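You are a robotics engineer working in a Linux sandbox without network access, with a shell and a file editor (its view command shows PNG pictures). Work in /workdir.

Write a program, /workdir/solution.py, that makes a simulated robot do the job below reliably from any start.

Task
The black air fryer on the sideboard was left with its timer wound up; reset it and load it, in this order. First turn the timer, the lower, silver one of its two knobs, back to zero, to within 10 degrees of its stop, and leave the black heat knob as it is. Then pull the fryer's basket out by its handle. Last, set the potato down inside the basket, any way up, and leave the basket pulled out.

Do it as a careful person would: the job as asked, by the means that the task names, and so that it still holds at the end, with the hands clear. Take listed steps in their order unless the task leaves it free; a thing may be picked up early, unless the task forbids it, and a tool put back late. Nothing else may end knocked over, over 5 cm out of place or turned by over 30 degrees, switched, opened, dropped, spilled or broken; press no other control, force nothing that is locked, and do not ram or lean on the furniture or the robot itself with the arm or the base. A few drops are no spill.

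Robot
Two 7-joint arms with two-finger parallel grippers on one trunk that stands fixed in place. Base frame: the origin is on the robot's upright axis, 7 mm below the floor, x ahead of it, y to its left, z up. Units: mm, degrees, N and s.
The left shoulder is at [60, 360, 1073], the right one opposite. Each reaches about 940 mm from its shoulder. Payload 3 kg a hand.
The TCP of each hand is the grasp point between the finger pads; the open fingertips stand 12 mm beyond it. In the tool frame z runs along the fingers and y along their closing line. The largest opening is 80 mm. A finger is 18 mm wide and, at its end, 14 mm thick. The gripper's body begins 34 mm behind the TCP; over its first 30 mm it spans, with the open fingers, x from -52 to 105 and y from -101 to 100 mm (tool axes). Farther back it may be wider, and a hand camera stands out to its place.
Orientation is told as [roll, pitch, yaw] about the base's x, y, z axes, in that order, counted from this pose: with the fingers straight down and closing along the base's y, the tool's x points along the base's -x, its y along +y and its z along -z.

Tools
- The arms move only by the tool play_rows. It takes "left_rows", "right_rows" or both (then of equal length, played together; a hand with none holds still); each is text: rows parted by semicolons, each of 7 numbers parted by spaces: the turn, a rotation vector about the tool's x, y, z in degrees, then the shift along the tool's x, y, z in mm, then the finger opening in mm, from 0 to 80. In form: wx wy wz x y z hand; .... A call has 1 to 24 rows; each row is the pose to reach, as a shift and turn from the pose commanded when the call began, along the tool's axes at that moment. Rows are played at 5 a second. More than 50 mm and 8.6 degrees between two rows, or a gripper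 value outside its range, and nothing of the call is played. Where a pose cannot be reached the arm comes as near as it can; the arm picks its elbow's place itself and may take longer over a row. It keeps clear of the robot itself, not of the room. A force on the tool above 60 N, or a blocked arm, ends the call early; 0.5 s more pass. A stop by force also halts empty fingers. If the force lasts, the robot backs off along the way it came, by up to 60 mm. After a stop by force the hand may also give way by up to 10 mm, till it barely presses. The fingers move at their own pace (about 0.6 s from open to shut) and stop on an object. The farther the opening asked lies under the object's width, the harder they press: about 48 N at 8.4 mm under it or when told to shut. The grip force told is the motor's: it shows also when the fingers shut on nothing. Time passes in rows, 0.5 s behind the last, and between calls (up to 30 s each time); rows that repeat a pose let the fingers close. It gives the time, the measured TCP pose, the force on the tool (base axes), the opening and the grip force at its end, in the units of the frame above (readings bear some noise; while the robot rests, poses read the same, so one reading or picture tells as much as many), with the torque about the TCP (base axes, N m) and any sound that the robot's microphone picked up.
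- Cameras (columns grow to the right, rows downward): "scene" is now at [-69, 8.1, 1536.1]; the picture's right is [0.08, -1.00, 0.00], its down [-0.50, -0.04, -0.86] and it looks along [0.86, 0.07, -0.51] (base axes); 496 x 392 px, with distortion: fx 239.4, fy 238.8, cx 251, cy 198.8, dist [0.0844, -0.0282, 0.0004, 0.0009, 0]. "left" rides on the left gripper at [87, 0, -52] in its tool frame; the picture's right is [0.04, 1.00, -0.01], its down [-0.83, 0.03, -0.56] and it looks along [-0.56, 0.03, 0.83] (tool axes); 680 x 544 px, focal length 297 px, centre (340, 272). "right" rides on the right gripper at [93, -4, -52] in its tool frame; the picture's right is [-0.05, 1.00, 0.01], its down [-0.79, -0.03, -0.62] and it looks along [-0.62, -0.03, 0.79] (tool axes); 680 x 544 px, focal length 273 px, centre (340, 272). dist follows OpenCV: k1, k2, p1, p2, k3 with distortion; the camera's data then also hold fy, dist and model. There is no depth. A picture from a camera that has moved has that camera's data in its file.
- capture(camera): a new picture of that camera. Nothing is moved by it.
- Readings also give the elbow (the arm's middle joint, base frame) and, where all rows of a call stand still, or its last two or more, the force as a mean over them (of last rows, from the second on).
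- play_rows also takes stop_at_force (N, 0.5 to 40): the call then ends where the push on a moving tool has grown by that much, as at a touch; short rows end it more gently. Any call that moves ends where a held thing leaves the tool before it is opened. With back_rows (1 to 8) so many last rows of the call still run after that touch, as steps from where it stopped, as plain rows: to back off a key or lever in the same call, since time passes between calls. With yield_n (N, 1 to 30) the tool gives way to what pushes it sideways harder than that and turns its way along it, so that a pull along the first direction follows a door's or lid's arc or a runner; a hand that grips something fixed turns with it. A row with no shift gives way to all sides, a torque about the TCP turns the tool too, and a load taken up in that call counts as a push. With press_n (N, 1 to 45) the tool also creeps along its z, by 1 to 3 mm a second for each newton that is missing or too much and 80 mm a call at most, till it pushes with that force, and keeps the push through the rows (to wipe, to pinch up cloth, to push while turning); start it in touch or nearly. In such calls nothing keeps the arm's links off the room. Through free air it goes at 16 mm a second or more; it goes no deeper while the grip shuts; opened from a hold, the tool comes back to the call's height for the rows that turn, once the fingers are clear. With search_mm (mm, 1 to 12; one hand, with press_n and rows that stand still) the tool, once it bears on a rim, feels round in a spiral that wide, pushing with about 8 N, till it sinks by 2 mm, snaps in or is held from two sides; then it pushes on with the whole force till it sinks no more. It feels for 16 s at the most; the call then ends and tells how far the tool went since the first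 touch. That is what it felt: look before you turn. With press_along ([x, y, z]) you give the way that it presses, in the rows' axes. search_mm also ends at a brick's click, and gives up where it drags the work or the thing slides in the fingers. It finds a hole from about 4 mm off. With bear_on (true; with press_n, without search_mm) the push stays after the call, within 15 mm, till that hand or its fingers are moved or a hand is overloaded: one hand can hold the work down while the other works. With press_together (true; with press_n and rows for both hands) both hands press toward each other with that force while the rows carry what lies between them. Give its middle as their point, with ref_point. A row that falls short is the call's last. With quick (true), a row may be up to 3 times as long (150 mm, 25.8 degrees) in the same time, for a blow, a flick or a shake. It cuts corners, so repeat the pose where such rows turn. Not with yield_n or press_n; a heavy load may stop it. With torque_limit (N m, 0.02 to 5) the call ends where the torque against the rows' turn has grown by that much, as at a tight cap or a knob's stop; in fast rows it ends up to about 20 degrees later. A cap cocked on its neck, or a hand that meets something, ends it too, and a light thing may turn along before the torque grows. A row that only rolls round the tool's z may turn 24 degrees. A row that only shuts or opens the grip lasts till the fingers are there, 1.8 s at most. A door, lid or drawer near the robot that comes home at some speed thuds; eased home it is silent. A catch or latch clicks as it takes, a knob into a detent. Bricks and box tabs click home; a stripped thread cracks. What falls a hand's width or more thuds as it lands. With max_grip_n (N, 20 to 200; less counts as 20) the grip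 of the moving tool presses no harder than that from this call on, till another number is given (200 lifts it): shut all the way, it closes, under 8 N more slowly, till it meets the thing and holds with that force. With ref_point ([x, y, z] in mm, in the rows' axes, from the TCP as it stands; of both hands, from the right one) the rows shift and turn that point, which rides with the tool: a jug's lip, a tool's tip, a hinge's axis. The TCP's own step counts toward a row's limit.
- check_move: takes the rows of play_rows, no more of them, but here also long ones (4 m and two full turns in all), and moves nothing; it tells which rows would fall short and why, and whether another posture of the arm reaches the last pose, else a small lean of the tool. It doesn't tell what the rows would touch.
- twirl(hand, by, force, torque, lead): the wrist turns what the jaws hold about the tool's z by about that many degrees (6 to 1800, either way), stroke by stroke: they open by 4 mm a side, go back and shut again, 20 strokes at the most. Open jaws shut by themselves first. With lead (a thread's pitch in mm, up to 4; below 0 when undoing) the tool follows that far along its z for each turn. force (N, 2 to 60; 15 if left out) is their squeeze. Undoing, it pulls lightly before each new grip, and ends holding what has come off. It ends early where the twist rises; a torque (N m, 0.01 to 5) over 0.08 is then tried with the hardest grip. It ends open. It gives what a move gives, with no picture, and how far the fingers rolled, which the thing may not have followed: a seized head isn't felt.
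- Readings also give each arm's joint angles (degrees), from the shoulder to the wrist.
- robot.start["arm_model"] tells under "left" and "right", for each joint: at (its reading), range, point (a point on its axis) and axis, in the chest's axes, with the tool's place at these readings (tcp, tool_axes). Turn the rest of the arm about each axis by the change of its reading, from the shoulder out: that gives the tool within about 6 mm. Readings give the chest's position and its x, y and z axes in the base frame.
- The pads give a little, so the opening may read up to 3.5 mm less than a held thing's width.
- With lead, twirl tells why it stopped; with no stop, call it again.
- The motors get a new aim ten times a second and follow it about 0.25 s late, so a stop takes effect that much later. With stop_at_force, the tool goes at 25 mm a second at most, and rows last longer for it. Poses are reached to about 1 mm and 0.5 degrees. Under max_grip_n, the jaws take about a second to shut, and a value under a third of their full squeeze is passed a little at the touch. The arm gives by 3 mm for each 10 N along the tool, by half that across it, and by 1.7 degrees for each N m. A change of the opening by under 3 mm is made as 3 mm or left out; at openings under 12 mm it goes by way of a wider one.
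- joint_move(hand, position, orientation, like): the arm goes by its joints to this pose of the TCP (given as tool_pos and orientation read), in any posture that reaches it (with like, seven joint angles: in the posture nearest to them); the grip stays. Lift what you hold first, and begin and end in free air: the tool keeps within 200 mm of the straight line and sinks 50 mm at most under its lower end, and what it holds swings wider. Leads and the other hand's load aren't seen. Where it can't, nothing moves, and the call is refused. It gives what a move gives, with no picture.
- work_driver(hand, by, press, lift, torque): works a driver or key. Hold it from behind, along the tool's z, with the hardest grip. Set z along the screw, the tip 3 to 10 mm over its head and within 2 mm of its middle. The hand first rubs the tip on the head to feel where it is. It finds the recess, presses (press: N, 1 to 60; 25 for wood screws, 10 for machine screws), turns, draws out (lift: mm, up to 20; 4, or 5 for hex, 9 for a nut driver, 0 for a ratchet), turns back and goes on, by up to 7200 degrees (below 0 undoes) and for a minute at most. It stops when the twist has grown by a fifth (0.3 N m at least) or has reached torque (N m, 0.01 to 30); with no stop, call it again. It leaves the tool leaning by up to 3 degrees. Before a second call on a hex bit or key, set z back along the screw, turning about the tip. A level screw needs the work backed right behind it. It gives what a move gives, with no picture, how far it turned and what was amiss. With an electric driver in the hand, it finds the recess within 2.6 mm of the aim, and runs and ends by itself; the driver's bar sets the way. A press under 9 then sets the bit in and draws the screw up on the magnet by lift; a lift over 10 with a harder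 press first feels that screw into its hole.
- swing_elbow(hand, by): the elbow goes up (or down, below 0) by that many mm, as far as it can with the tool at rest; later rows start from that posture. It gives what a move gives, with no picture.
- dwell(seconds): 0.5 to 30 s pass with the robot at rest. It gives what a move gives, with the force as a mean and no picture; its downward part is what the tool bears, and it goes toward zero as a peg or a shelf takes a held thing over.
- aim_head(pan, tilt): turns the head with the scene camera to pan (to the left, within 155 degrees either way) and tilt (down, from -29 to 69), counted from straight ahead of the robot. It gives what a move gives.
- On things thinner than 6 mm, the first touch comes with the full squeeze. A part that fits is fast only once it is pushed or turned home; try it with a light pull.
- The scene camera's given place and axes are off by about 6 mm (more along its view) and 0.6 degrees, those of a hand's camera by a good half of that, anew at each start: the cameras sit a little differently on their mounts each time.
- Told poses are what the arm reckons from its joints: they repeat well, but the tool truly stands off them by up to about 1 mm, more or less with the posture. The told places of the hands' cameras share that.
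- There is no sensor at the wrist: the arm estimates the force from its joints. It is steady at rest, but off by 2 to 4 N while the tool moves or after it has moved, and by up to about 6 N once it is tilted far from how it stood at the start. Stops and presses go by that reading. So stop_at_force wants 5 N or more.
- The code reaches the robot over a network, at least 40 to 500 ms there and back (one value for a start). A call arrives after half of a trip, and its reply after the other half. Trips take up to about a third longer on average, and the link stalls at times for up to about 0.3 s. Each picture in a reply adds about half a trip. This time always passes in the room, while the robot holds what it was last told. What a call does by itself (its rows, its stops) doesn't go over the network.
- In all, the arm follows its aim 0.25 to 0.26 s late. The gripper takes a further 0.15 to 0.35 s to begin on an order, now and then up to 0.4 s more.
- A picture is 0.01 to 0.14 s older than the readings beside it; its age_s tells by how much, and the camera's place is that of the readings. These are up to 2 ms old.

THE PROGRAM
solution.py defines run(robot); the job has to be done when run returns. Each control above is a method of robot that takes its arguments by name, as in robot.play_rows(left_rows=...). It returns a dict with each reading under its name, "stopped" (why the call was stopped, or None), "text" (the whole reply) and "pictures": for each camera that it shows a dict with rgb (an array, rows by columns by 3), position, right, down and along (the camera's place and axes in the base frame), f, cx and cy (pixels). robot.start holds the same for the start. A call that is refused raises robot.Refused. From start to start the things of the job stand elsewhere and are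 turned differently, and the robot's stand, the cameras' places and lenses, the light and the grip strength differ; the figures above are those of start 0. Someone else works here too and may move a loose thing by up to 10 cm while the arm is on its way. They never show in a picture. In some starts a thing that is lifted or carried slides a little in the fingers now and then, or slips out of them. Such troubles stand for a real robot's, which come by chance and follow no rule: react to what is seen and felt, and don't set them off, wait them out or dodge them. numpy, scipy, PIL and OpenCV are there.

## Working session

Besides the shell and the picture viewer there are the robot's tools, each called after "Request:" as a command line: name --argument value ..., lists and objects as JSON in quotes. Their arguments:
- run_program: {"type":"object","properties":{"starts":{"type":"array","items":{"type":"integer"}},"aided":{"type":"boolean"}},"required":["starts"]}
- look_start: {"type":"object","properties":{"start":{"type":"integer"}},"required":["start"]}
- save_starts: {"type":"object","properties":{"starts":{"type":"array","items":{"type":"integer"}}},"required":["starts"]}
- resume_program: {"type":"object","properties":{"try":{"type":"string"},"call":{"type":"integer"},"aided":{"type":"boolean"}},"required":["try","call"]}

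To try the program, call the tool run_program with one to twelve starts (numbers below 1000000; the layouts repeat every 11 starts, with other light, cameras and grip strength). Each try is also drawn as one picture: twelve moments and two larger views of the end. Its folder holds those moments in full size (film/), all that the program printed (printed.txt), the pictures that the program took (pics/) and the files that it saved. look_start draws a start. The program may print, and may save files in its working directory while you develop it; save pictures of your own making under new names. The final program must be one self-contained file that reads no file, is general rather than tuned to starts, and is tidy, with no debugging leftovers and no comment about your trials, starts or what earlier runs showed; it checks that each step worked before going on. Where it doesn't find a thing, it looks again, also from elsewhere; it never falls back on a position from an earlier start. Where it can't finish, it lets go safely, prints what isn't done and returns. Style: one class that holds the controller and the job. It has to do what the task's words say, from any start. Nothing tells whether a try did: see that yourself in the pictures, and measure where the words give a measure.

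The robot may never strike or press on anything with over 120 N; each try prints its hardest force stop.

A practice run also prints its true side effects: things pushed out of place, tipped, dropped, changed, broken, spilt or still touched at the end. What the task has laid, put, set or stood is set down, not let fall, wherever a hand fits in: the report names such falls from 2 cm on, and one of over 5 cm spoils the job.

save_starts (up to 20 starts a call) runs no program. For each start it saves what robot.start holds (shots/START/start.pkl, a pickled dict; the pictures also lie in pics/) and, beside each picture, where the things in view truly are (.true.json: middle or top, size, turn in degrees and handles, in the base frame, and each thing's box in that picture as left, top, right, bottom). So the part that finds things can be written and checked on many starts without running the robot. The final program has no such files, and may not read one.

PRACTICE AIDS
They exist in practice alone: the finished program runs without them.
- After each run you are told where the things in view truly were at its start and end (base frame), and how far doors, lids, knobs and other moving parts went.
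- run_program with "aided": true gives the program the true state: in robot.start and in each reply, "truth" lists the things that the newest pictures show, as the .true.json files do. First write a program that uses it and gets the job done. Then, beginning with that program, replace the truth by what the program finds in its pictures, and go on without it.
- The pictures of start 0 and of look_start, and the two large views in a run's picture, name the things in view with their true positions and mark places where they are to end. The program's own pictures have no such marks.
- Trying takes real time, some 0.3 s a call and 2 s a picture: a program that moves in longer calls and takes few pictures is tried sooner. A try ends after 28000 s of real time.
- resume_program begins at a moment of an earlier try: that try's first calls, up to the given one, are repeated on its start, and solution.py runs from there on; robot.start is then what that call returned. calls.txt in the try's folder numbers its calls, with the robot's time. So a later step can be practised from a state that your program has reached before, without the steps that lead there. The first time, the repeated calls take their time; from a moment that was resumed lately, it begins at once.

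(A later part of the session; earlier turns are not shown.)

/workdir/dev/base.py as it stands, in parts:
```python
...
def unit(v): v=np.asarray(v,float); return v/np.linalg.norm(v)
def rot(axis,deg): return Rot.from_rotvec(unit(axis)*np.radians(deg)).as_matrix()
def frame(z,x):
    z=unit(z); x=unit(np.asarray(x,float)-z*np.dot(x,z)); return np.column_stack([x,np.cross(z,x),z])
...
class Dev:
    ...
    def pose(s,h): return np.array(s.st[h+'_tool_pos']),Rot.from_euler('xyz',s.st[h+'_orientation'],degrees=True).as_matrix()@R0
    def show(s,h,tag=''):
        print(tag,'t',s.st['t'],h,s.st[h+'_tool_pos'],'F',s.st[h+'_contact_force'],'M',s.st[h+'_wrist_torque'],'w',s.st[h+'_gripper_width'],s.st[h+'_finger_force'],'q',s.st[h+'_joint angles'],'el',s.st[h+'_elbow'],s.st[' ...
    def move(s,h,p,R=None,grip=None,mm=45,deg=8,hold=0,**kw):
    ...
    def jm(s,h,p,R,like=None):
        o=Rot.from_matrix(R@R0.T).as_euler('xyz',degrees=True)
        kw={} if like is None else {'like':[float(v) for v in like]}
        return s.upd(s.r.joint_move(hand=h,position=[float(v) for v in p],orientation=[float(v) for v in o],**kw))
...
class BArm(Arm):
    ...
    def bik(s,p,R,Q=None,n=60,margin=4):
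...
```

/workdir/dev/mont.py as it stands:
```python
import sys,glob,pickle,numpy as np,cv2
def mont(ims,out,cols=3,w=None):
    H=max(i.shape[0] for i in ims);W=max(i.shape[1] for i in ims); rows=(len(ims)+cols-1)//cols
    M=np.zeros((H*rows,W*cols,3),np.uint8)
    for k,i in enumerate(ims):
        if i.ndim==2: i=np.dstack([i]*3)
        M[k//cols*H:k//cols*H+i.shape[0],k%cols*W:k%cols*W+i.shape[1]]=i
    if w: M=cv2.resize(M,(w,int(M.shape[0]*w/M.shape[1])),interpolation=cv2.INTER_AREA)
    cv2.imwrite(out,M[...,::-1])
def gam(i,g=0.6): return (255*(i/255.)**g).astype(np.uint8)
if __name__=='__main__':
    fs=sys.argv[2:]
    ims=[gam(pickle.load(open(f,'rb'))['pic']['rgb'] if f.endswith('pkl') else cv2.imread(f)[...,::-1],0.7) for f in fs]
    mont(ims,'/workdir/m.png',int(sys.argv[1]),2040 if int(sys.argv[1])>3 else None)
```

View /workdir/m.png

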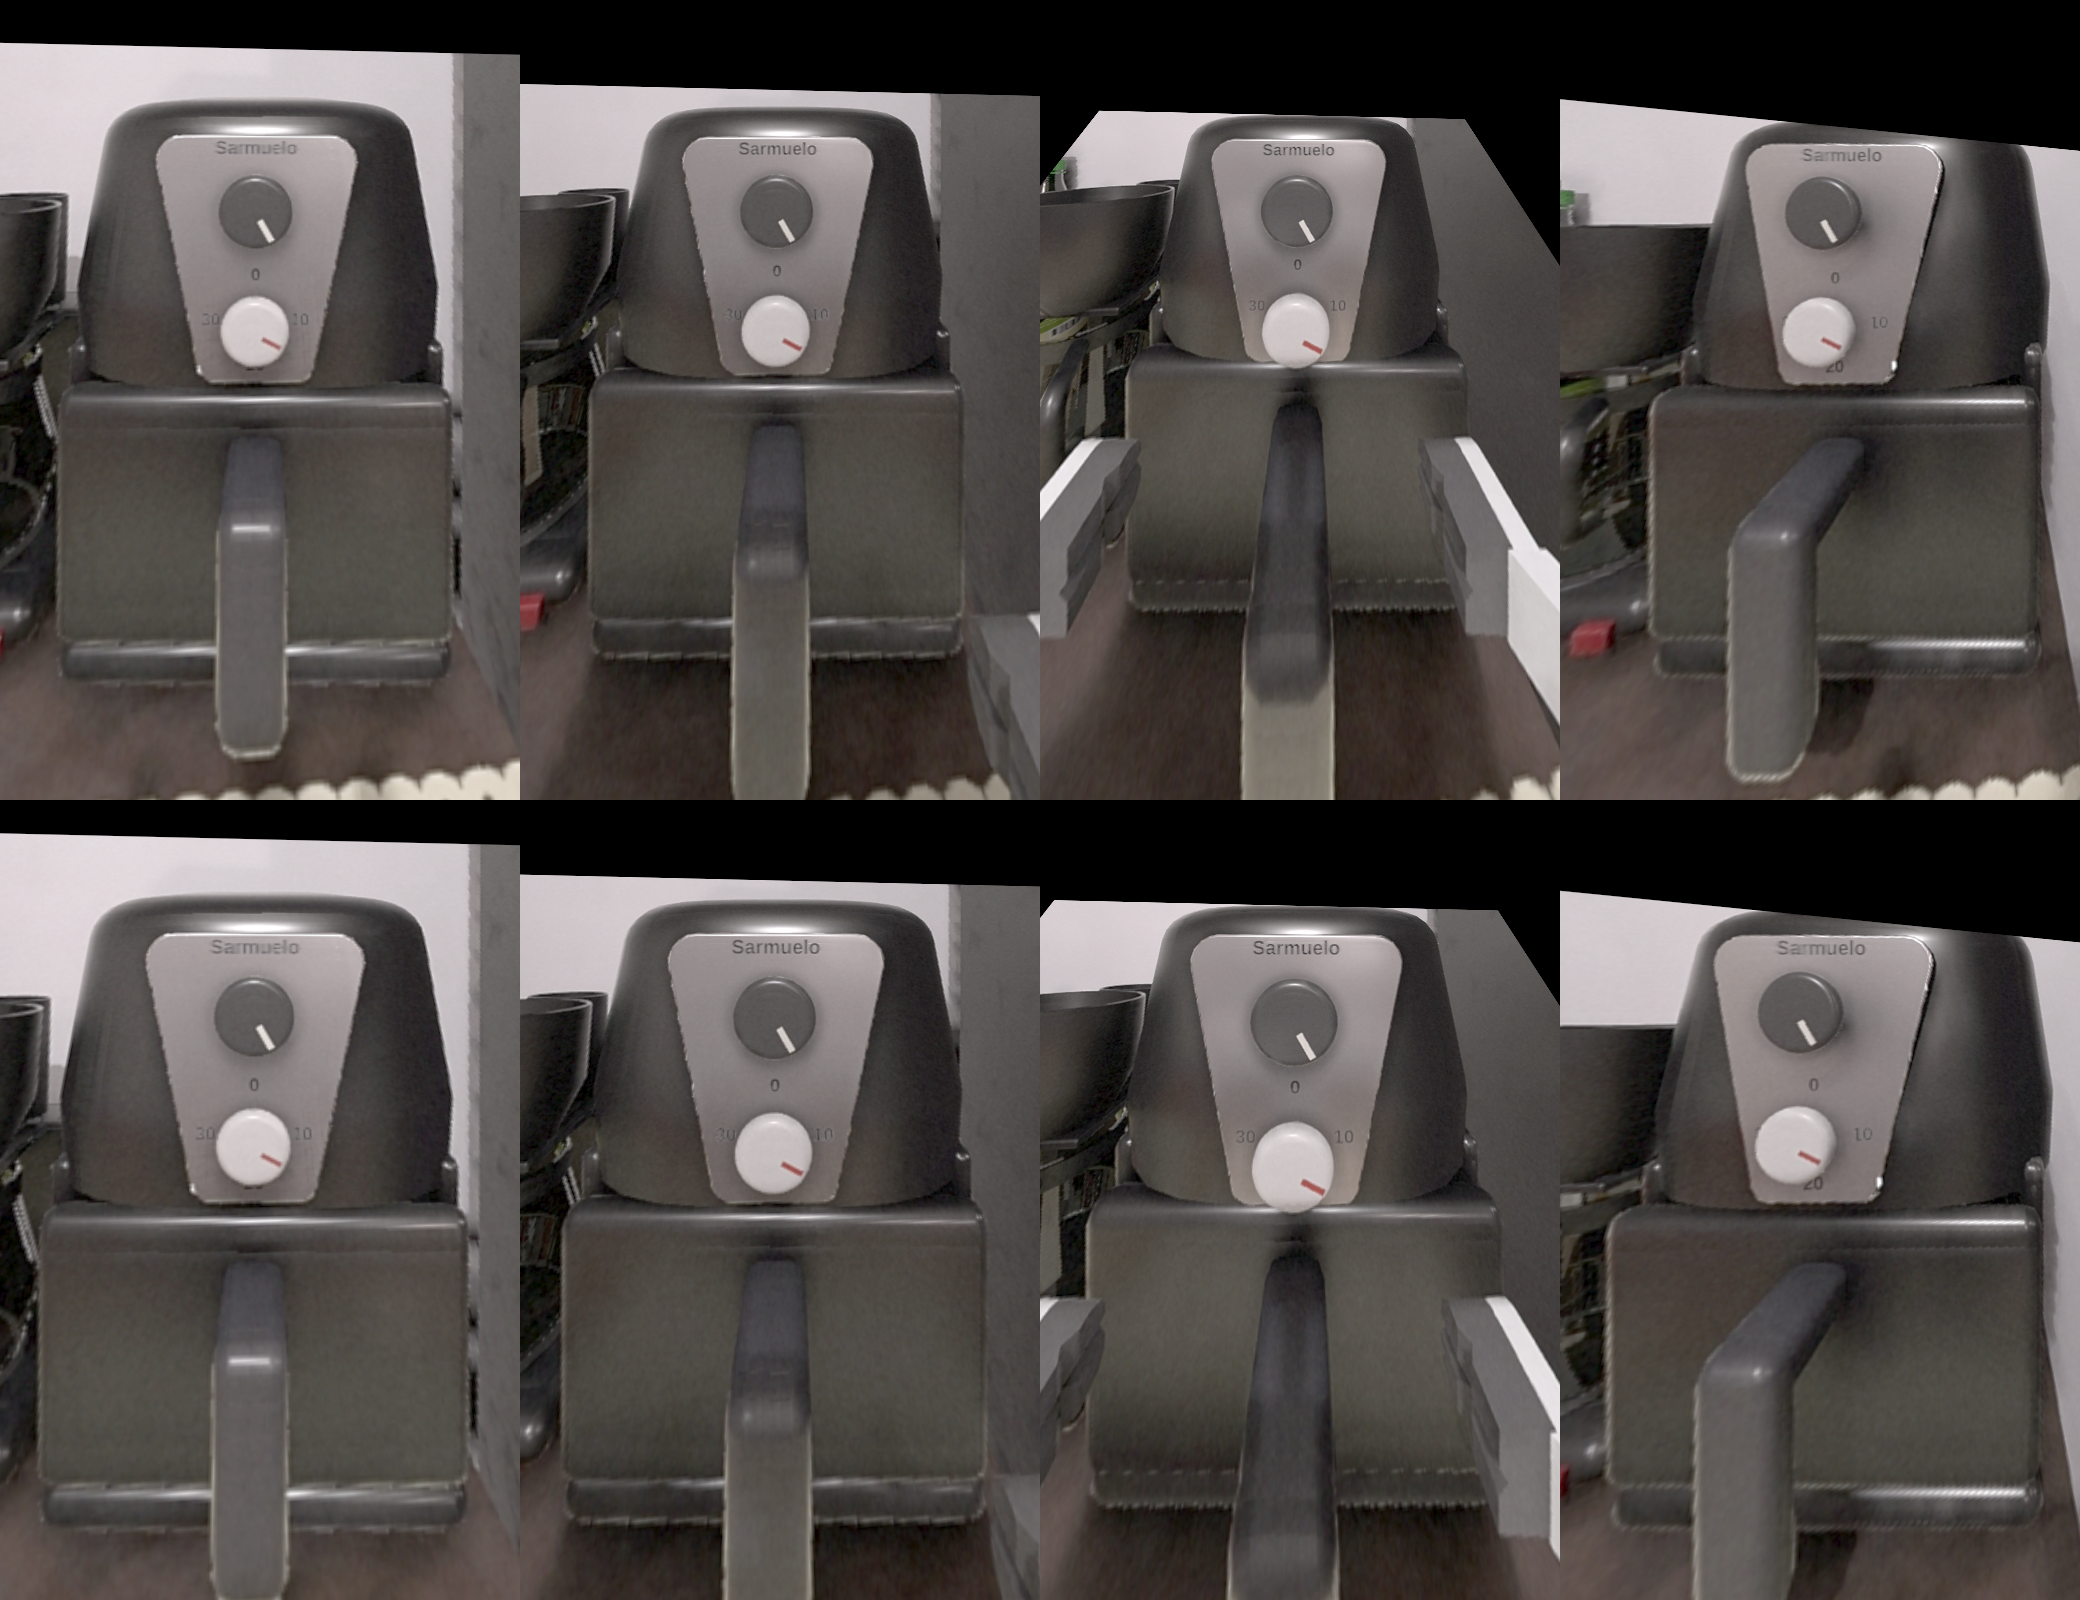

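```bash
cd /workdir; cat > dev/e2.py <<'E'
import warnings; warnings.simplefilter('ignore')
def run(robot):
    D=Dev(robot)
    t=D.T['air fryer timer']; a=unit(t['axis']); c=np.array(t['centre']); l=np.cross(UP,a)
    D.move('right',np.array([330,-380,1300.]))
    A=BArm(robot.start,'left'); known=set(robot.start)
    def S(r,tag=''):
        D.show('left',tag); print('      ',{k:v for k,v in r.items() if k not in known and 'allow' not in k})
    def go(p,R,jm=False,**k):
        if jm:
            Q,ok=A.bik(p,R); Q=Q[ok]; q=Q[np.argmin(np.linalg.norm(Q-jm,axis=1))]; print('like',q.round())
            r=D.jm('left',p,R,q)
        else: r=D.move('left',p,R,**k)
        S(r); return r
    def cap():
        D.cap('left'); print('   truth',[(k,D.T[k].get('now'),D.T[k]['centre']) for k in D.T if k.startswith('air fryer') and 'plug' not in k])
    Rf=frame(a,UP); roll=lambda d: rot(a,d)@Rf
    go(c-a*150,Rf,[30,25,10,110,-130,60,-30]); cap()
    go(c-a*100,roll(-80)); cap()
    go(c-a*100,roll(80)); cap()
    go(c-a*50,roll(35),grip=48); cap()
    go(c-a*6,roll(35),stop_at_force=8); cap()
    for k in range(2):
        go(c-a*6,roll(35),grip=0,max_grip_n=25,hold=5); cap()
        for d in (15,-5,-20,-30):
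            r=go(c-a*6,roll(d),deg=4,torque_limit=0.4); cap()
            if r['stopped']: break
        go(*D.pose('left'),grip=48,hold=3)
        go(c-a*6,roll(35 if k==0 else 0)); cap()
    go(c-a*100,Rf,grip=60); cap()
    h=c-a*35-UP*118
    go(h-a*65,Rf); cap()
    go(h,Rf,stop_at_force=8); cap()
    go(h,Rf,grip=0,max_grip_n=60,hold=5); cap()
    for d in (5,10,20,40,80,120,160,190):
        r=go(h-a*d,Rf,mm=8,stop_at_force=40,yield_n=8); cap()
    r=go(h-a*206,Rf,mm=2,stop_at_force=8); cap()
    go(*D.pose('left'),grip=60,hold=3)
    go(h-a*250,Rf,grip=80); cap()
    go(h-a*250+UP*140,Rf); cap()
    go(c-a*150+UP*50,rot(l,30)@Rf); cap()
    go(c-a*150+UP*50,rot(l,55)@Rf); cap()
    go(c-a*150+UP*50+l*120,rot(l,55)@Rf); cap()
    go(c-a*170+UP*0+l*220,rot(l,45)@Rf); cap()
    D.cap('scene');D.cap('right')
E
cat dev/base.py dev/e2.py > solution.py
```

```text
(no output)
```

Request:
run_program --starts '[9]' --aided true

```text
start 9: the program crashed; ended at 98 s after 66 calls; force stops 1, the hardest at 74 N; side effects: none; picture: runs/004_start9/film.png
truly, at the start (base frame, mm): air fryer timer middle [785.0, -126.0, 1076.0], turned to 118.9 degrees (shut 0.0, open 270.0); air fryer basket middle [856.0, -130.0, 950.0], slid to 0.0 (shut 0.0, open 200.0); potato middle [694.0, 186.0, 881.0], turned 57.0 degrees; air fryer heat dial middle [788.0, -127.0, 1136.0], turned to 150.0 degrees (shut 0.0, open 180.0); microwave power dial middle [672.0, 432.0, 1119.0], turned to 180.0 degrees (shut 0.0, open 180.0); toucan magnet middle [472.0, -514.0, 1506.0], turned -89.0 degrees; microwave timer middle [672.0, 432.0, 1011.0], turned to 0.0 degrees (shut 0.0, open 240.0); flower magnet middle [472.0, -509.0, 1583.0], turned -89.0 degrees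; air fryer middle [941.0, -134.0, 1034.0], turned -93.0 degrees; olive jar middle [584.0, -588.0, 984.0], turned -110.0 degrees; filter basket middle [891.0, 83.0, 1076.0], turned -89.0 degrees; blue plate magnet middle [473.0, -591.0, 1519.0], turned -89.0 degrees; lace runner middle [696.0, 244.0, 839.0], its own corners [[617.0, 950.0, 861.0], [641.0, -267.0, 618.0], [771.0, -264.0, 618.0], [747.0, 953.0, 861.0]], 92% lying open
truly, at the end (base frame, mm): air fryer timer middle [784.0, -126.0, 1076.0], turned to 0.8 degrees (shut 0.0, open 270.0); air fryer basket middle [656.0, -119.0, 951.0], slid to 199.8 (shut 0.0, open 200.0); potato middle [694.0, 186.0, 881.0], turned 57.0 degrees; air fryer top [735.0, -123.0, 895.0], turned -93.0 degrees; ice cream tub middle [745.0, -508.0, 1263.0], turned -72.0 degrees; toucan magnet middle [427.0, -519.0, 1506.0], turned -83.0 degrees; air fryer heat dial middle [787.0, -126.0, 1136.0], turned to 150.0 degrees (shut 0.0, open 180.0); flower magnet middle [427.0, -514.0, 1583.0], turned -83.0 degrees; lace runner middle [696.0, 244.0, 839.0], its own corners [[617.0, 950.0, 861.0], [641.0, -267.0, 618.0], [771.0, -264.0, 618.0], [747.0, 953.0, 861.0]], 92% lying open; freezer door middle [481.0, -686.0, 1421.0], turned to 5.6 degrees (shut 0.0, open 100.0); coffee carafe middle [883.0, 82.0, 954.0], turned -89.0 degrees; cutlery drawer middle [808.0, -37.0, 655.0], slid to 0.0 (shut 0.0, open 340.0)
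truly, parts that move: air fryer timer turns from 0 (shut) to 270 (open) degrees: 118.9 at the start, -0 to 118.9 on the way, 0.8 at the end; air fryer basket slides from 0 (shut) to 200 (open) mm: 0 at the start, 0 to 199.8 on the way, 199.8 at the end; air fryer heat dial turns from 0 (shut) to 180 (open) degrees: 150 at the start, 150 to 150 on the way, 150 at the end; microwave power dial turns from 0 (shut) to 180 (open) degrees: 180 at the start, 180 to 180 on the way, 180 at the end; microwave timer turns from 0 (shut) to 240 (open) degrees: 0 at the start, 0 to 0 on the way, 0 at the end; freezer door turns from 0 (shut) to 100 (open) degrees: 4.3 at the start, 4.3 to 5.6 on the way, 5.6 at the end; coffee maker switch slides from 0 (shut) to 4 (open) mm: -0 at the start, -0 to -0 on the way, -0 at the end; cutlery drawer slides from 0 (shut) to 340 (open) mm: 0 at the start, 0 to 0 on the way, 0 at the end
('air fryer basket', 160.3, [695.0, -121.0, 951.0]), ('air fryer heat dial', 150.0, [787.0, -126.0, 1136.0]), ('air fryer', None, [940.0, -134.0, 1034.0])]
 t 90.1 left [561.1, -114.0, 958.0] F [4.7, -7.2, 2.1] M [0.14, 0.41, -0.8] w 30.0 60.2 q [44.6, 30.4, 11.1, 115.9, -125.8, 73.2, -30.6] el [212.0, 186.9, 1304.0] None
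       {'stops so far': '1, the hardest at 74 N'}
   truth [('air fryer timer', 0.8, [784.0, -126.0, 1076.0]), ('air fryer basket', 189.7, [666.0, -120.0, 951.0]), ('air fryer heat dial', 150.0, [787.0, -126.0, 1136.0]), ('air fryer', None, [940.0, -134.0, 1034.0])]
 t 93.3 left [551.0, -113.0, 958.1] F [4.5, -4.6, 0.4] M [0.05, -0.72, 0.33] w 30.0 60.2 q [45.2, 29.7, 11.4, 117.3, -125.2, 74.1, -30.3] el [207.9, 188.0, 1307.2] stopped in row 9 (left hand): the force on the tool changed by as much as was asked; the commanded pose now lies on the row's line, as far along as the tool got
       {'stops so far': '1, the hardest at 74 N', 'stopped in row 9 (left hand)': "the force on the tool changed by as much as was asked; the commanded pose now lies on the row's line, as far along as the tool got"}
   truth [('air fryer timer', 0.8, [784.0, -126.0, 1076.0]), ('air fryer basket', 199.8, [656.0, -119.0, 951.0]), ('air fryer heat dial', 150.0, [787.0, -126.0, 1136.0]), ('air fryer', None, [940.0, -134.0, 1034.0])]
 t 96.1 left [551.0, -113.1, 958.1] F [3.6, -2.1, 0.3] M [0.03, 0.01, -0.19] w 59.9 0.1 q [45.3, 29.9, 11.5, 117.1, -124.6, 74.4, -30.6] el [207.9, 187.1, 1307.1] None
       {'left_mean force': [3.86, -1.68, 0.33], 'right_mean force': [-1.49, -0.38, 0.08], 'stops so far': '1, the hardest at 74 N'}
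 t 97.4 left [500.9, -111.5, 957.8] F [3.0, -1.9, -0.4] M [0.03, -0.16, -0.31] w 79.9 0.0 q [48.0, 26.6, 13.6, 123.0, -120.9, 78.5, -29.5] el [188.0, 189.2, 1320.0] None
       {'stops so far': '1, the hardest at 74 N'}
Traceback (most recent call last):
  File "solution.py", line 115, in run
    go(h-a*250,Rf,grip=80); cap()
                            ~~~^^
  File "solution.py", line 92, in cap
    D.cap('left'); print('   truth',[(k,D.T[k].get('now'),D.T[k]['centre']) for k in D.T if k.startswith('air fryer') and 'plug' not in k])
                                                          ~~~~~~^^^^^^^^^^
KeyError: 'centre'
```

```bash
cd /workdir; sed -e 's/ q \[.*el \[[^]]*\]//' -e "s/'stops so far': '1, the hardest at 74 N'//" -e "s/air fryer //g" -e "s/('heat dial.*//" -e "s/'right_mean force': \[[^]]*\]//" runs/004_start9/printed.txt | grep -v '^ *{}$' | cut -c1-330 | head -90; python3 dev/mont.py 4 runs/004_start9/c{02,03,05,06,10,11,15,19,21,29,30,31}*.pkl; ls runs/004_start9/*.pkl | wc -l
```

```text
like [  37.   25.   13.  106. -125.   61.  -42.]
 t 5.7 left [635.0, -118.3, 1075.8] F [3.7, -2.3, -0.9] M [0.03, -0.24, -0.12] w 79.9 0.1 None
   truth [('timer', 118.0, [785.0, -126.0, 1076.0]), ('basket', 0.0, [856.0, -130.0, 951.0]), 
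 t 9.4 left [685.7, -121.0, 1076.6] F [2.6, -1.2, -0.2] M [0.03, -0.05, -0.37] w 79.9 0.1 None
   truth [('timer', 117.5, [785.0, -126.0, 1076.0]), ('basket', 0.0, [856.0, -130.0, 951.0]), 
 t 15.1 left [685.3, -121.0, 1076.2] F [2.6, -2.4, -0.6] M [-0.08, -0.11, -0.29] w 79.9 0.1 None
   truth [('timer', 116.6, [785.0, -126.0, 1076.0]), ('basket', 0.0, [856.0, -130.0, 951.0]), 
 t 17.8 left [734.3, -123.6, 1075.2] F [2.5, -1.6, 0.2] M [-0.1, -0.05, -0.26] w 48.0 0.1 None
   truth [('timer', 116.2, [785.0, -126.0, 1076.0]), ('basket', 0.0, [856.0, -130.0, 951.0]), 
 t 21.2 left [779.3, -125.5, 1076.4] F [1.8, -0.9, -1.6] M [0.02, -0.19, -0.3] w 48.0 0.0 None
   truth [('timer', 115.7, [785.0, -126.0, 1076.0]), ('basket', 0.0, [856.0, -130.0, 951.0]), 
 t 23.9 left [779.4, -125.9, 1076.0] F [2.6, -1.7, -1.2] M [0.1, -0.21, -0.25] w 33.5 19.2 None
       {'left_mean force': [2.47, -1.42, -1.16], , }
   truth [('timer', 115.5, [785.0, -126.0, 1076.0]), ('basket', 0.0, [856.0, -130.0, 951.0]), 
 t 26.6 left [779.4, -125.9, 1076.0] F [5.4, -3.6, -1.6] M [0.03, -0.28, -0.03] w 33.5 19.7 None
   truth [('timer', 95.2, [785.0, -126.0, 1076.0]), ('basket', 0.0, [856.0, -130.0, 951.0]), 
 t 29.2 left [779.4, -126.0, 1076.0] F [6.3, -4.5, -1.7] M [-0.07, -0.15, 0.06] w 33.5 20.6 None
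   truth [('timer', 75.2, [785.0, -126.0, 1076.0]), ('basket', 0.0, [856.0, -130.0, 951.0]), 
 t 31.5 left [779.4, -126.0, 1076.0] F [6.3, -7.1, 0.5] M [0.11, 0.07, 0.36] w 33.5 20.1 None
   truth [('timer', 60.1, [785.0, -126.0, 1076.0]), ('basket', 0.0, [856.0, -130.0, 951.0]), 
 t 33.7 left [779.1, -126.0, 1076.2] F [9.4, -7.9, 0.2] M [0.03, 0.0, 0.1] w 33.5 20.5 None
   truth [('timer', 50.5, [785.0, -126.0, 1076.0]), ('basket', 0.0, [856.0, -130.0, 951.0]), 
 t 36.9 left [779.1, -126.1, 1076.2] F [2.9, -2.2, 0.4] M [0.0, 0.01, -0.21] w 48.4 0.1 None
       {'left_mean force': [2.93, -2.3, 0.38], , }
 t 39.7 left [777.0, -125.3, 1076.1] F [3.3, -1.7, -0.7] M [0.04, -0.07, -0.26] w 48.4 0.1 None
   truth [('timer', 49.7, [785.0, -126.0, 1076.0]), ('basket', 0.0, [856.0, -130.0, 951.0]), 
 t 43.1 left [778.8, -125.0, 1074.8] F [1.8, -2.3, -3.7] M [0.06, -0.24, -0.07] w 33.6 20.3 None
       {'left_mean force': [2.14, -2.52, -1.15], , }
   truth [('timer', 49.5, [785.0, -126.0, 1076.0]), ('basket', 0.0, [856.0, -130.0, 951.0]), 
 t 46.2 left [778.8, -125.4, 1074.6] F [1.8, -1.8, -10.2] M [0.04, -0.08, -0.12] w 33.6 20.0 None
   truth [('timer', 30.0, [785.0, -126.0, 1076.0]), ('basket', 0.0, [856.0, -130.0, 951.0]), 
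 t 48.9 left [778.9, -125.9, 1074.7] F [-0.5, -0.4, -14.6] M [-0.01, -0.16, -0.19] w 33.6 20.1 None
   truth [('timer', 9.8, [785.0, -126.0, 1076.0]), ('basket', 0.0, [856.0, -130.0, 951.0]), 
 t 51.2 left [778.6, -126.3, 1076.1] F [0.8, -2.0, -11.7] M [0.3, 0.04, -0.18] w 33.7 20.7 None
   truth [('timer', -0.0, [784.0, -127.0, 1076.0]), ('basket', 0.0, [856.0, -130.0, 951.0]), 
 t 53.7 left [778.3, -125.8, 1078.3] F [2.5, -3.0, -11.5] M [0.06, -0.23, -0.16] w 33.5 20.1 stopped in row 3 (left hand): the torque grew by the amount asked; the commanded pose is now the measured one
       {, 'stopped in row 3 (left hand)': 'the torque grew by the amount asked; the commanded pose is now the measured one'}
   truth [('timer', 0.8, [784.0, -127.0, 1076.0]), ('basket', 0.0, [856.0, -131.0, 951.0]), 
 t 57.0 left [778.2, -125.7, 1077.3] F [3.0, -1.6, -1.1] M [0.06, -0.17, -0.25] w 48.4 0.0 None
       {'left_mean force': [3.0, -1.89, -1.58], , }
 t 58.7 left [778.9, -125.5, 1076.1] F [3.2, -1.0, -1.1] M [-0.08, -0.16, -0.31] w 48.4 0.1 None
   truth [('timer', 0.8, [784.0, -127.0, 1076.0]), ('basket', 0.0, [856.0, -131.0, 951.0]), 
 t 60.9 left [685.6, -120.9, 1076.0] F [2.9, -1.9, -1.0] M [0.08, -0.13, -0.2] w 60.3 0.0 None
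   truth [('timer', 0.8, [784.0, -127.0, 1076.0]), ('basket', 0.0, [856.0, -131.0, 951.0]), 
 t 63.2 left [684.6, -121.6, 958.1] F [2.3, -2.0, -1.4] M [0.01, -0.08, -0.2] w 60.3 0.0 None
   truth [('timer', 0.8, [784.0, -127.0, 1076.0]), ('basket', 0.0, [856.0, -131.0, 951.0]), 
 t 67.4 left [749.8, -123.3, 957.9] F [2.3, -2.5, -1.0] M [0.07, -0.1, -0.2] w 60.3 0.0 None
   truth [('timer', 0.8, [784.0, -127.0, 1076.0]), ('basket', 0.0, [856.0, -131.0, 951.0]), 
 t 70.1 left [750.7, -125.4, 958.2] F [3.5, -2.4, -0.7] M [-0.47, -0.67, -0.76] w 30.0 60.6 None
       {'left_mean force': [2.91, -2.82, -0.32], , }
   truth [('timer', 0.8, [784.0, -127.0, 1076.0]), ('basket', 0.2, [855.0, -131.0, 951.0]), 
 t 71.9 left [744.3, -125.0, 958.1] F [4.4, -8.1, -1.2] M [0.57, 0.14, 0.97] w 30.0 60.2 None
   truth [('timer', 0.8, [784.0, -127.0, 1076.0]), ('basket', 6.7, [849.0, -130.0, 951.0]), 
 t 73.5 left [739.3, -124.6, 958.1] F [3.9, -9.8, -0.6] M [0.56, 0.1, 1.05] w 30.0 60.2 None
   truth [('timer', 0.8, [784.0, -127.0, 1076.0]), ('basket', 11.4, [844.0, -130.0, 951.0]), 
 t 75.5 left [729.1, -124.2, 958.1] F [4.0, -6.9, -0.8] M [-0.52, -0.64, -1.1] w 30.0 60.2 None
   truth [('timer', 0.8, [784.0, -127.0, 1076.0]), ('basket', 21.6, [834.0, -130.0, 951.0]), 
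 t 77.8 left [710.7, -123.2, 958.1] F [4.5, -10.7, -0.8] M [0.56, 0.05, 0.2] w 30.0 60.6 None
   truth [('timer', 0.8, [784.0, -127.0, 1076.0]), ('basket', 40.2, [815.0, -129.0, 951.0]), 
 t 81.0 left [670.2, -120.9, 958.1] F [2.9, -11.6, 0.4] M [0.52, 0.18, 0.66] w 30.0 59.9 None
   truth [('timer', 0.8, [784.0, -127.0, 1076.0]), ('basket', 80.8, [775.0, -126.0, 951.0]), 
 t 84.1 left [630.4, -118.4, 958.2] F [3.9, -10.2, 0.7] M [0.6, 0.71, 0.17] w 30.0 60.0 None
   truth [('timer', 0.8, [784.0, -127.0, 1076.0]), ('basket', 120.5, [735.0, -124.0, 951.0]), 
 t 87.3 left [590.6, -115.7, 958.1] F [4.0, -8.3, -1.3] M [-0.21, -0.81, -0.47] w 30.0 59.7 None
   truth [('timer', 0.8, [784.0, -126.0, 1076.0]), ('basket', 160.3, [695.0, -121.0, 951.0]), 
 t 90.1 left [561.1, -114.0, 958.0] F [4.7, -7.2, 2.1] M [0.14, 0.41, -0.8] w 30.0 60.2 None
   truth [('timer', 0.8, [784.0, -126.0, 1076.0]), ('basket', 189.7, [666.0, -120.0, 951.0]), 
 t 93.3 left [551.0, -113.0, 958.1] F [4.5, -4.6, 0.4] M [0.05, -0.72, 0.33] w 30.0 60.2 stopped in row 9 (left hand): the force on the tool changed by as much as was asked; the commanded pose now lies on the row's line, as far along as the tool got
       {, 'stopped in row 9 (left hand)': "the force on the tool changed by as much as was asked; the commanded pose now lies on the row's line, as far along as the tool got"}
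   truth [('timer', 0.8, [784.0, -126.0, 1076.0]), ('basket', 199.8, [656.0, -119.0, 951.0]), 
 t 96.1 left [551.0, -113.1, 958.1] F [3.6, -2.1, 0.3] M [0.03, 0.01, -0.19] w 59.9 0.1 None
       {'left_mean force': [3.86, -1.68, 0.33], , }
 t 97.4 left [500.9, -111.5, 957.8] F [3.0, -1.9, -0.4] M [0.03, -0.16, -0.31] w 79.9 0.0 None
Traceback (most recent call last):
  File "solution.py", line 115, in run
    go(h-a*250,Rf,grip=80); cap()
                            ~~~^^
  File "solution.py", line 92, in cap
    D.cap('left'); print('   truth',[(k,D.T[k].get('now'),D.T[k]['centre']) for k in D.T if k.startswith('air fryer') and 'plug' not in k])
                                                          ~~~~~~^^^^^^^^^^
KeyError: 'centre'
31
```

View /workdir/runs/004_start9/film.png

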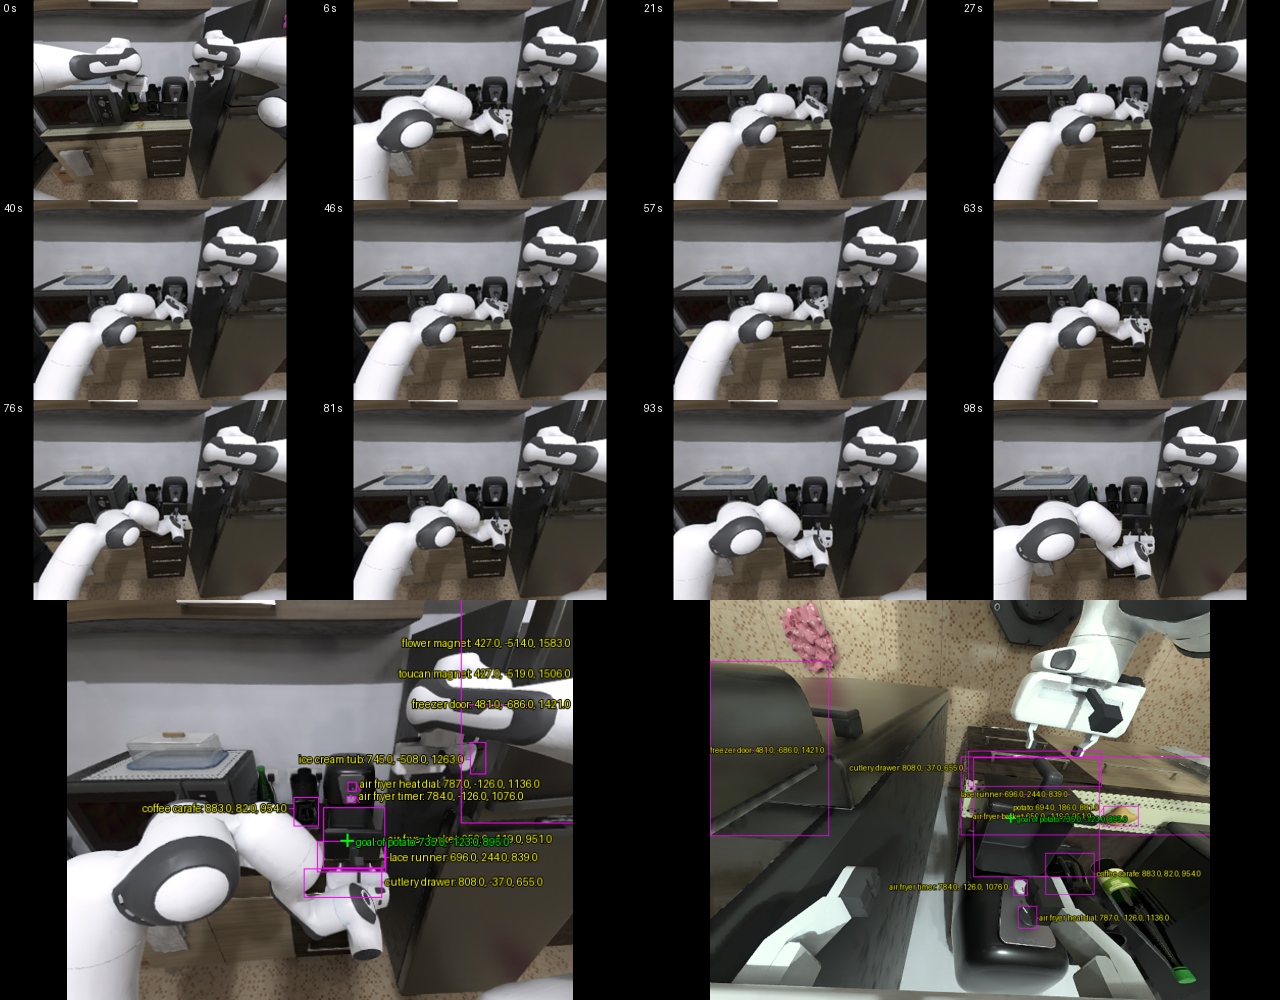

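```bash
cd /workdir; cat > dev/e3.py <<'E'
import warnings; warnings.simplefilter('ignore')
def run(robot):
    D=Dev(robot)
    t=D.T['air fryer timer']; a=unit(t['axis']); c=np.array(t['centre']); l=np.cross(UP,a)
    p=D.pose('right')[0]
    D.move('right',np.array([280,p[1]+30,1350.]))
    D.move('right',np.array([280,-380,1350.]))
    A=BArm(robot.start,'left'); known=set(robot.start)
    def S(r,tag=''):
        D.show('left',tag); print('      ',{k:v for k,v in r.items() if k not in known and 'allow' not in k})
    def go(p,R,jm=False,**k):
        if jm:
            Q,ok=A.bik(p,R); Q=Q[ok]; q=Q[np.argmin(np.linalg.norm(Q-jm,axis=1))]; print('like',q.round())
            r=D.jm('left',p,R,q)
        else: r=D.move('left',p,R,**k)
        S(r); return r
    def cap(): D.cap('left')
    Rf=frame(a,UP); roll=lambda d: rot(a,d)@Rf
    go(c-a*150,Rf,[30,25,10,110,-130,60,-30]); cap()
    go(c-a*100,roll(-80)); cap()
    go(c-a*100,roll(80)); cap()
    go(c-a*100,Rf,grip=60); cap()
    h=c-a*35-UP*118
    go(h-a*65,Rf); cap()
    go(h,Rf,stop_at_force=8)
    go(h,Rf,grip=0,max_grip_n=60,hold=5)
    r=go(h-a*190,Rf,mm=8,stop_at_force=40,yield_n=8)
    r=go(h-a*206,Rf,mm=2,stop_at_force=8); cap()
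    go(*D.pose('left'),grip=60,hold=3)
    go(h-a*250,Rf,grip=80); cap()
    go(h-a*250+UP*140,Rf); cap()
    go(c-a*150+UP*50,rot(l,30)@Rf); cap()
    go(c-a*150+UP*50,rot(l,55)@Rf); cap()
    go(c-a*150+UP*50+l*100,rot(l,55)@Rf); cap()
    go(c-a*150+UP*50-l*70,rot(l,55)@Rf); cap()
    go(c-a*170+UP*50+l*220,rot(l,45)@Rf); cap()
    go(c-a*200+UP*50+l*220,rot(l,15)@Rf); cap()
    D.cap('scene');D.cap('right')
    go(c-a*120+UP*70,frame(-UP,-a),[30,25,10,70,0,90,40]); cap()
    go(c-a*100+UP*20,frame(-UP,-a)); cap()
    go(c-a*100+UP*20,rot(UP,45)@frame(-UP,-a)); cap()
    D.cap('scene');D.cap('right')
    go(c-a*100+UP*20,rot(UP,-45)@frame(-UP,-a)); cap()
    D.cap('scene');D.cap('right')
E
cat dev/base.py dev/e3.py > solution.py
```

```text
(no output)
```

Request:
run_program --starts '[10]' --aided true

```text
start 10: the program crashed; ended at 55 s after 36 calls; force stops 0; side effects: none; picture: runs/005_start10/film.png
truly, at the start (base frame, mm): air fryer timer middle [758.0, -167.0, 1069.0], turned to 118.9 degrees (shut 0.0, open 270.0); air fryer basket middle [829.0, -174.0, 944.0], slid to 0.0 (shut 0.0, open 200.0); potato middle [716.0, 184.0, 873.0], turned 138.0 degrees; air fryer heat dial middle [761.0, -167.0, 1129.0], turned to 150.0 degrees (shut 0.0, open 180.0); microwave power dial middle [674.0, 397.0, 1112.0], turned to 180.0 degrees (shut 0.0, open 180.0); flower magnet middle [426.0, -532.0, 1576.0], turned -92.0 degrees; memo magnet middle [422.0, -708.0, 1360.0], turned -92.0 degrees; leaf magnet middle [423.0, -602.0, 1575.0], turned -92.0 degrees; microwave timer middle [674.0, 397.0, 1004.0], turned to 0.0 degrees (shut 0.0, open 240.0); freezer door middle [455.0, -711.0, 1415.0], turned to 0.0 degrees (shut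 0.0, open 100.0)
truly, at the end (base frame, mm): air fryer timer middle [758.0, -167.0, 1069.0], turned to 110.9 degrees (shut 0.0, open 270.0); air fryer basket middle [630.0, -154.0, 944.0], slid to 200.0 (shut 0.0, open 200.0); potato middle [716.0, 184.0, 873.0], turned 138.0 degrees; air fryer top [709.0, -162.0, 888.0], turned -96.0 degrees; air fryer heat dial middle [761.0, -168.0, 1129.0], turned to 150.0 degrees (shut 0.0, open 180.0); filter basket middle [875.0, 37.0, 1070.0], turned -92.0 degrees; lace runner middle [688.0, 208.0, 833.0], its own corners [[646.0, 917.0, 855.0], [607.0, -299.0, 612.0], [737.0, -304.0, 612.0], [776.0, 913.0, 855.0]], 92% lying open; microwave power dial middle [674.0, 397.0, 1112.0], turned to 180.0 degrees (shut 0.0, open 180.0); coffee carafe middle [867.0, 37.0, 945.0], turned -92.0 degrees; coffee maker switch middle [813.0, -11.0, 868.0], slid to -0.0 (shut 0.0, open 4.0); pizza magnet middle [422.0, -698.0, 1427.0], turned -92.0 degrees; memo magnet middle [422.0, -708.0, 1360.0], turned -92.0 degrees; soda bottle cap middle [908.0, 218.0, 1181.0], turned -118.0 degrees; freezer door middle [455.0, -711.0, 1415.0], turned to 0.0 degrees (shut 0.0, open 100.0); soda bottle middle [908.0, 218.0, 1020.0], turned -118.0 degrees; coffee maker tank middle [992.0, 33.0, 1070.0], turned -92.0 degrees
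truly, parts that move: air fryer timer turns from 0 (shut) to 270 (open) degrees: 118.9 at the start, 110.9 to 118.9 on the way, 110.9 at the end; air fryer basket slides from 0 (shut) to 200 (open) mm: 0 at the start, 0 to 200 on the way, 200 at the end; air fryer heat dial turns from 0 (shut) to 180 (open) degrees: 150 at the start, 150 to 150 on the way, 150 at the end; microwave power dial turns from 0 (shut) to 180 (open) degrees: 180 at the start, 180 to 180 on the way, 180 at the end; microwave timer turns from 0 (shut) to 240 (open) degrees: 0 at the start, 0 to 0 on the way, 0 at the end; freezer door turns from 0 (shut) to 100 (open) degrees: 0 at the start, 0 to 0 on the way, 0 at the end; coffee maker switch slides from 0 (shut) to 4 (open) mm: -0 at the start, -0 to -0 on the way, -0 at the end; cutlery drawer slides from 0 (shut) to 340 (open) mm: 0 at the start, 0 to 0 on the way, 0 at the end
0.76]}
 t 40.5 left [474.5, -139.2, 951.2] F [1.7, -3.2, 3.8] M [0.31, 0.34, -0.1] w 79.9 0.1 q [46.4, 28.5, 18.8, 122.3, -122.4, 80.4, -30.5] el [192.0, 183.1, 1314.0] None
       {}
 t 42.4 left [474.0, -138.4, 1090.6] F [3.7, -3.5, 5.0] M [0.33, 0.6, -0.11] w 79.9 0.0 q [43.9, 11.4, 20.2, 124.0, -116.1, 70.2, -42.0] el [140.0, 244.0, 1367.1] None
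       {}
 t 44.4 left [608.5, -151.2, 1120.3] F [1.7, -2.7, 4.3] M [0.36, 0.43, -0.08] w 79.9 0.0 q [31.5, 20.4, 18.1, 98.5, -82.4, 40.4, -81.5] el [203.0, 242.0, 1342.2] None
       {}
 t 46.2 left [608.5, -152.7, 1118.8] F [1.1, -1.2, 2.7] M [0.3, 0.22, -0.13] w 79.9 0.0 q [24.2, 24.7, 27.3, 89.2, -45.9, 49.1, -114.0] el [226.0, 244.0, 1330.1] None
       {}
 t 47.9 left [619.1, -51.9, 1119.1] F [0.9, -3.6, 3.5] M [0.37, 0.24, 0.04] w 79.9 0.0 q [13.6, 12.5, 26.8, 106.3, -40.2, 38.1, -120.5] el [188.2, 291.0, 1366.2] None
       {}
 t 49.7 left [601.9, -221.2, 1118.0] F [0.7, 0.0, 2.9] M [0.02, 0.23, -0.26] w 79.9 0.1 q [32.8, 35.3, 26.8, 72.9, -48.9, 58.0, -112.8] el [244.0, 196.8, 1288.0] None
       {}
 t 52.1 left [611.2, 68.1, 1117.9] F [0.4, -2.2, 2.8] M [0.26, 0.13, -0.06] w 79.9 0.1 q [8.2, -2.0, 18.2, 127.2, -50.5, 17.7, -115.9] el [123.1, 324.9, 1392.0] None
       {}
 t 54.0 left [582.1, 72.3, 1119.8] F [1.1, -3.7, 3.7] M [0.37, 0.39, -0.01] w 79.9 0.1 q [8.5, -6.9, 22.2, 132.3, -126.1, 29.3, -40.5] el [92.9, 323.8, 1395.9] None
       {}
Traceback (most recent call last):
  File "solution.py", line 115, in run
    go(c-a*120+UP*70,frame(-UP,-a),[30,25,10,70,0,90,40]); cap()
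    ~~^^^^^^^^^^^^^^^^^^^^^^^^^^^^^^^^^^^^^^^^^^^^^^^^^^^
  File "solution.py", line 89, in go
    Q,ok=A.bik(p,R); Q=Q[ok]; q=Q[np.argmin(np.linalg.norm(Q-jm,axis=1))]; print('like',q.round())
                                  ~~~~~~~~~^^^^^^^^^^^^^^^^^^^^^^^^^^^^^
ValueError: attempt to get argmin of an empty sequence
```

```bash
cd /workdir; ls runs/005_start10/*.pkl; python3 dev/mont.py 3 runs/005_start10/c{07,08,09,10,11,12,13,14,16}*.pkl
```

```text
runs/005_start10/c01_left.pkl
runs/005_start10/c02_left.pkl
runs/005_start10/c03_left.pkl
runs/005_start10/c04_left.pkl
runs/005_start10/c05_left.pkl
runs/005_start10/c06_left.pkl
runs/005_start10/c07_left.pkl
runs/005_start10/c08_left.pkl
runs/005_start10/c09_left.pkl
runs/005_start10/c10_left.pkl
runs/005_start10/c11_left.pkl
runs/005_start10/c12_left.pkl
runs/005_start10/c13_left.pkl
runs/005_start10/c14_left.pkl
runs/005_start10/c15_scene.pkl
runs/005_start10/c16_right.pkl
```

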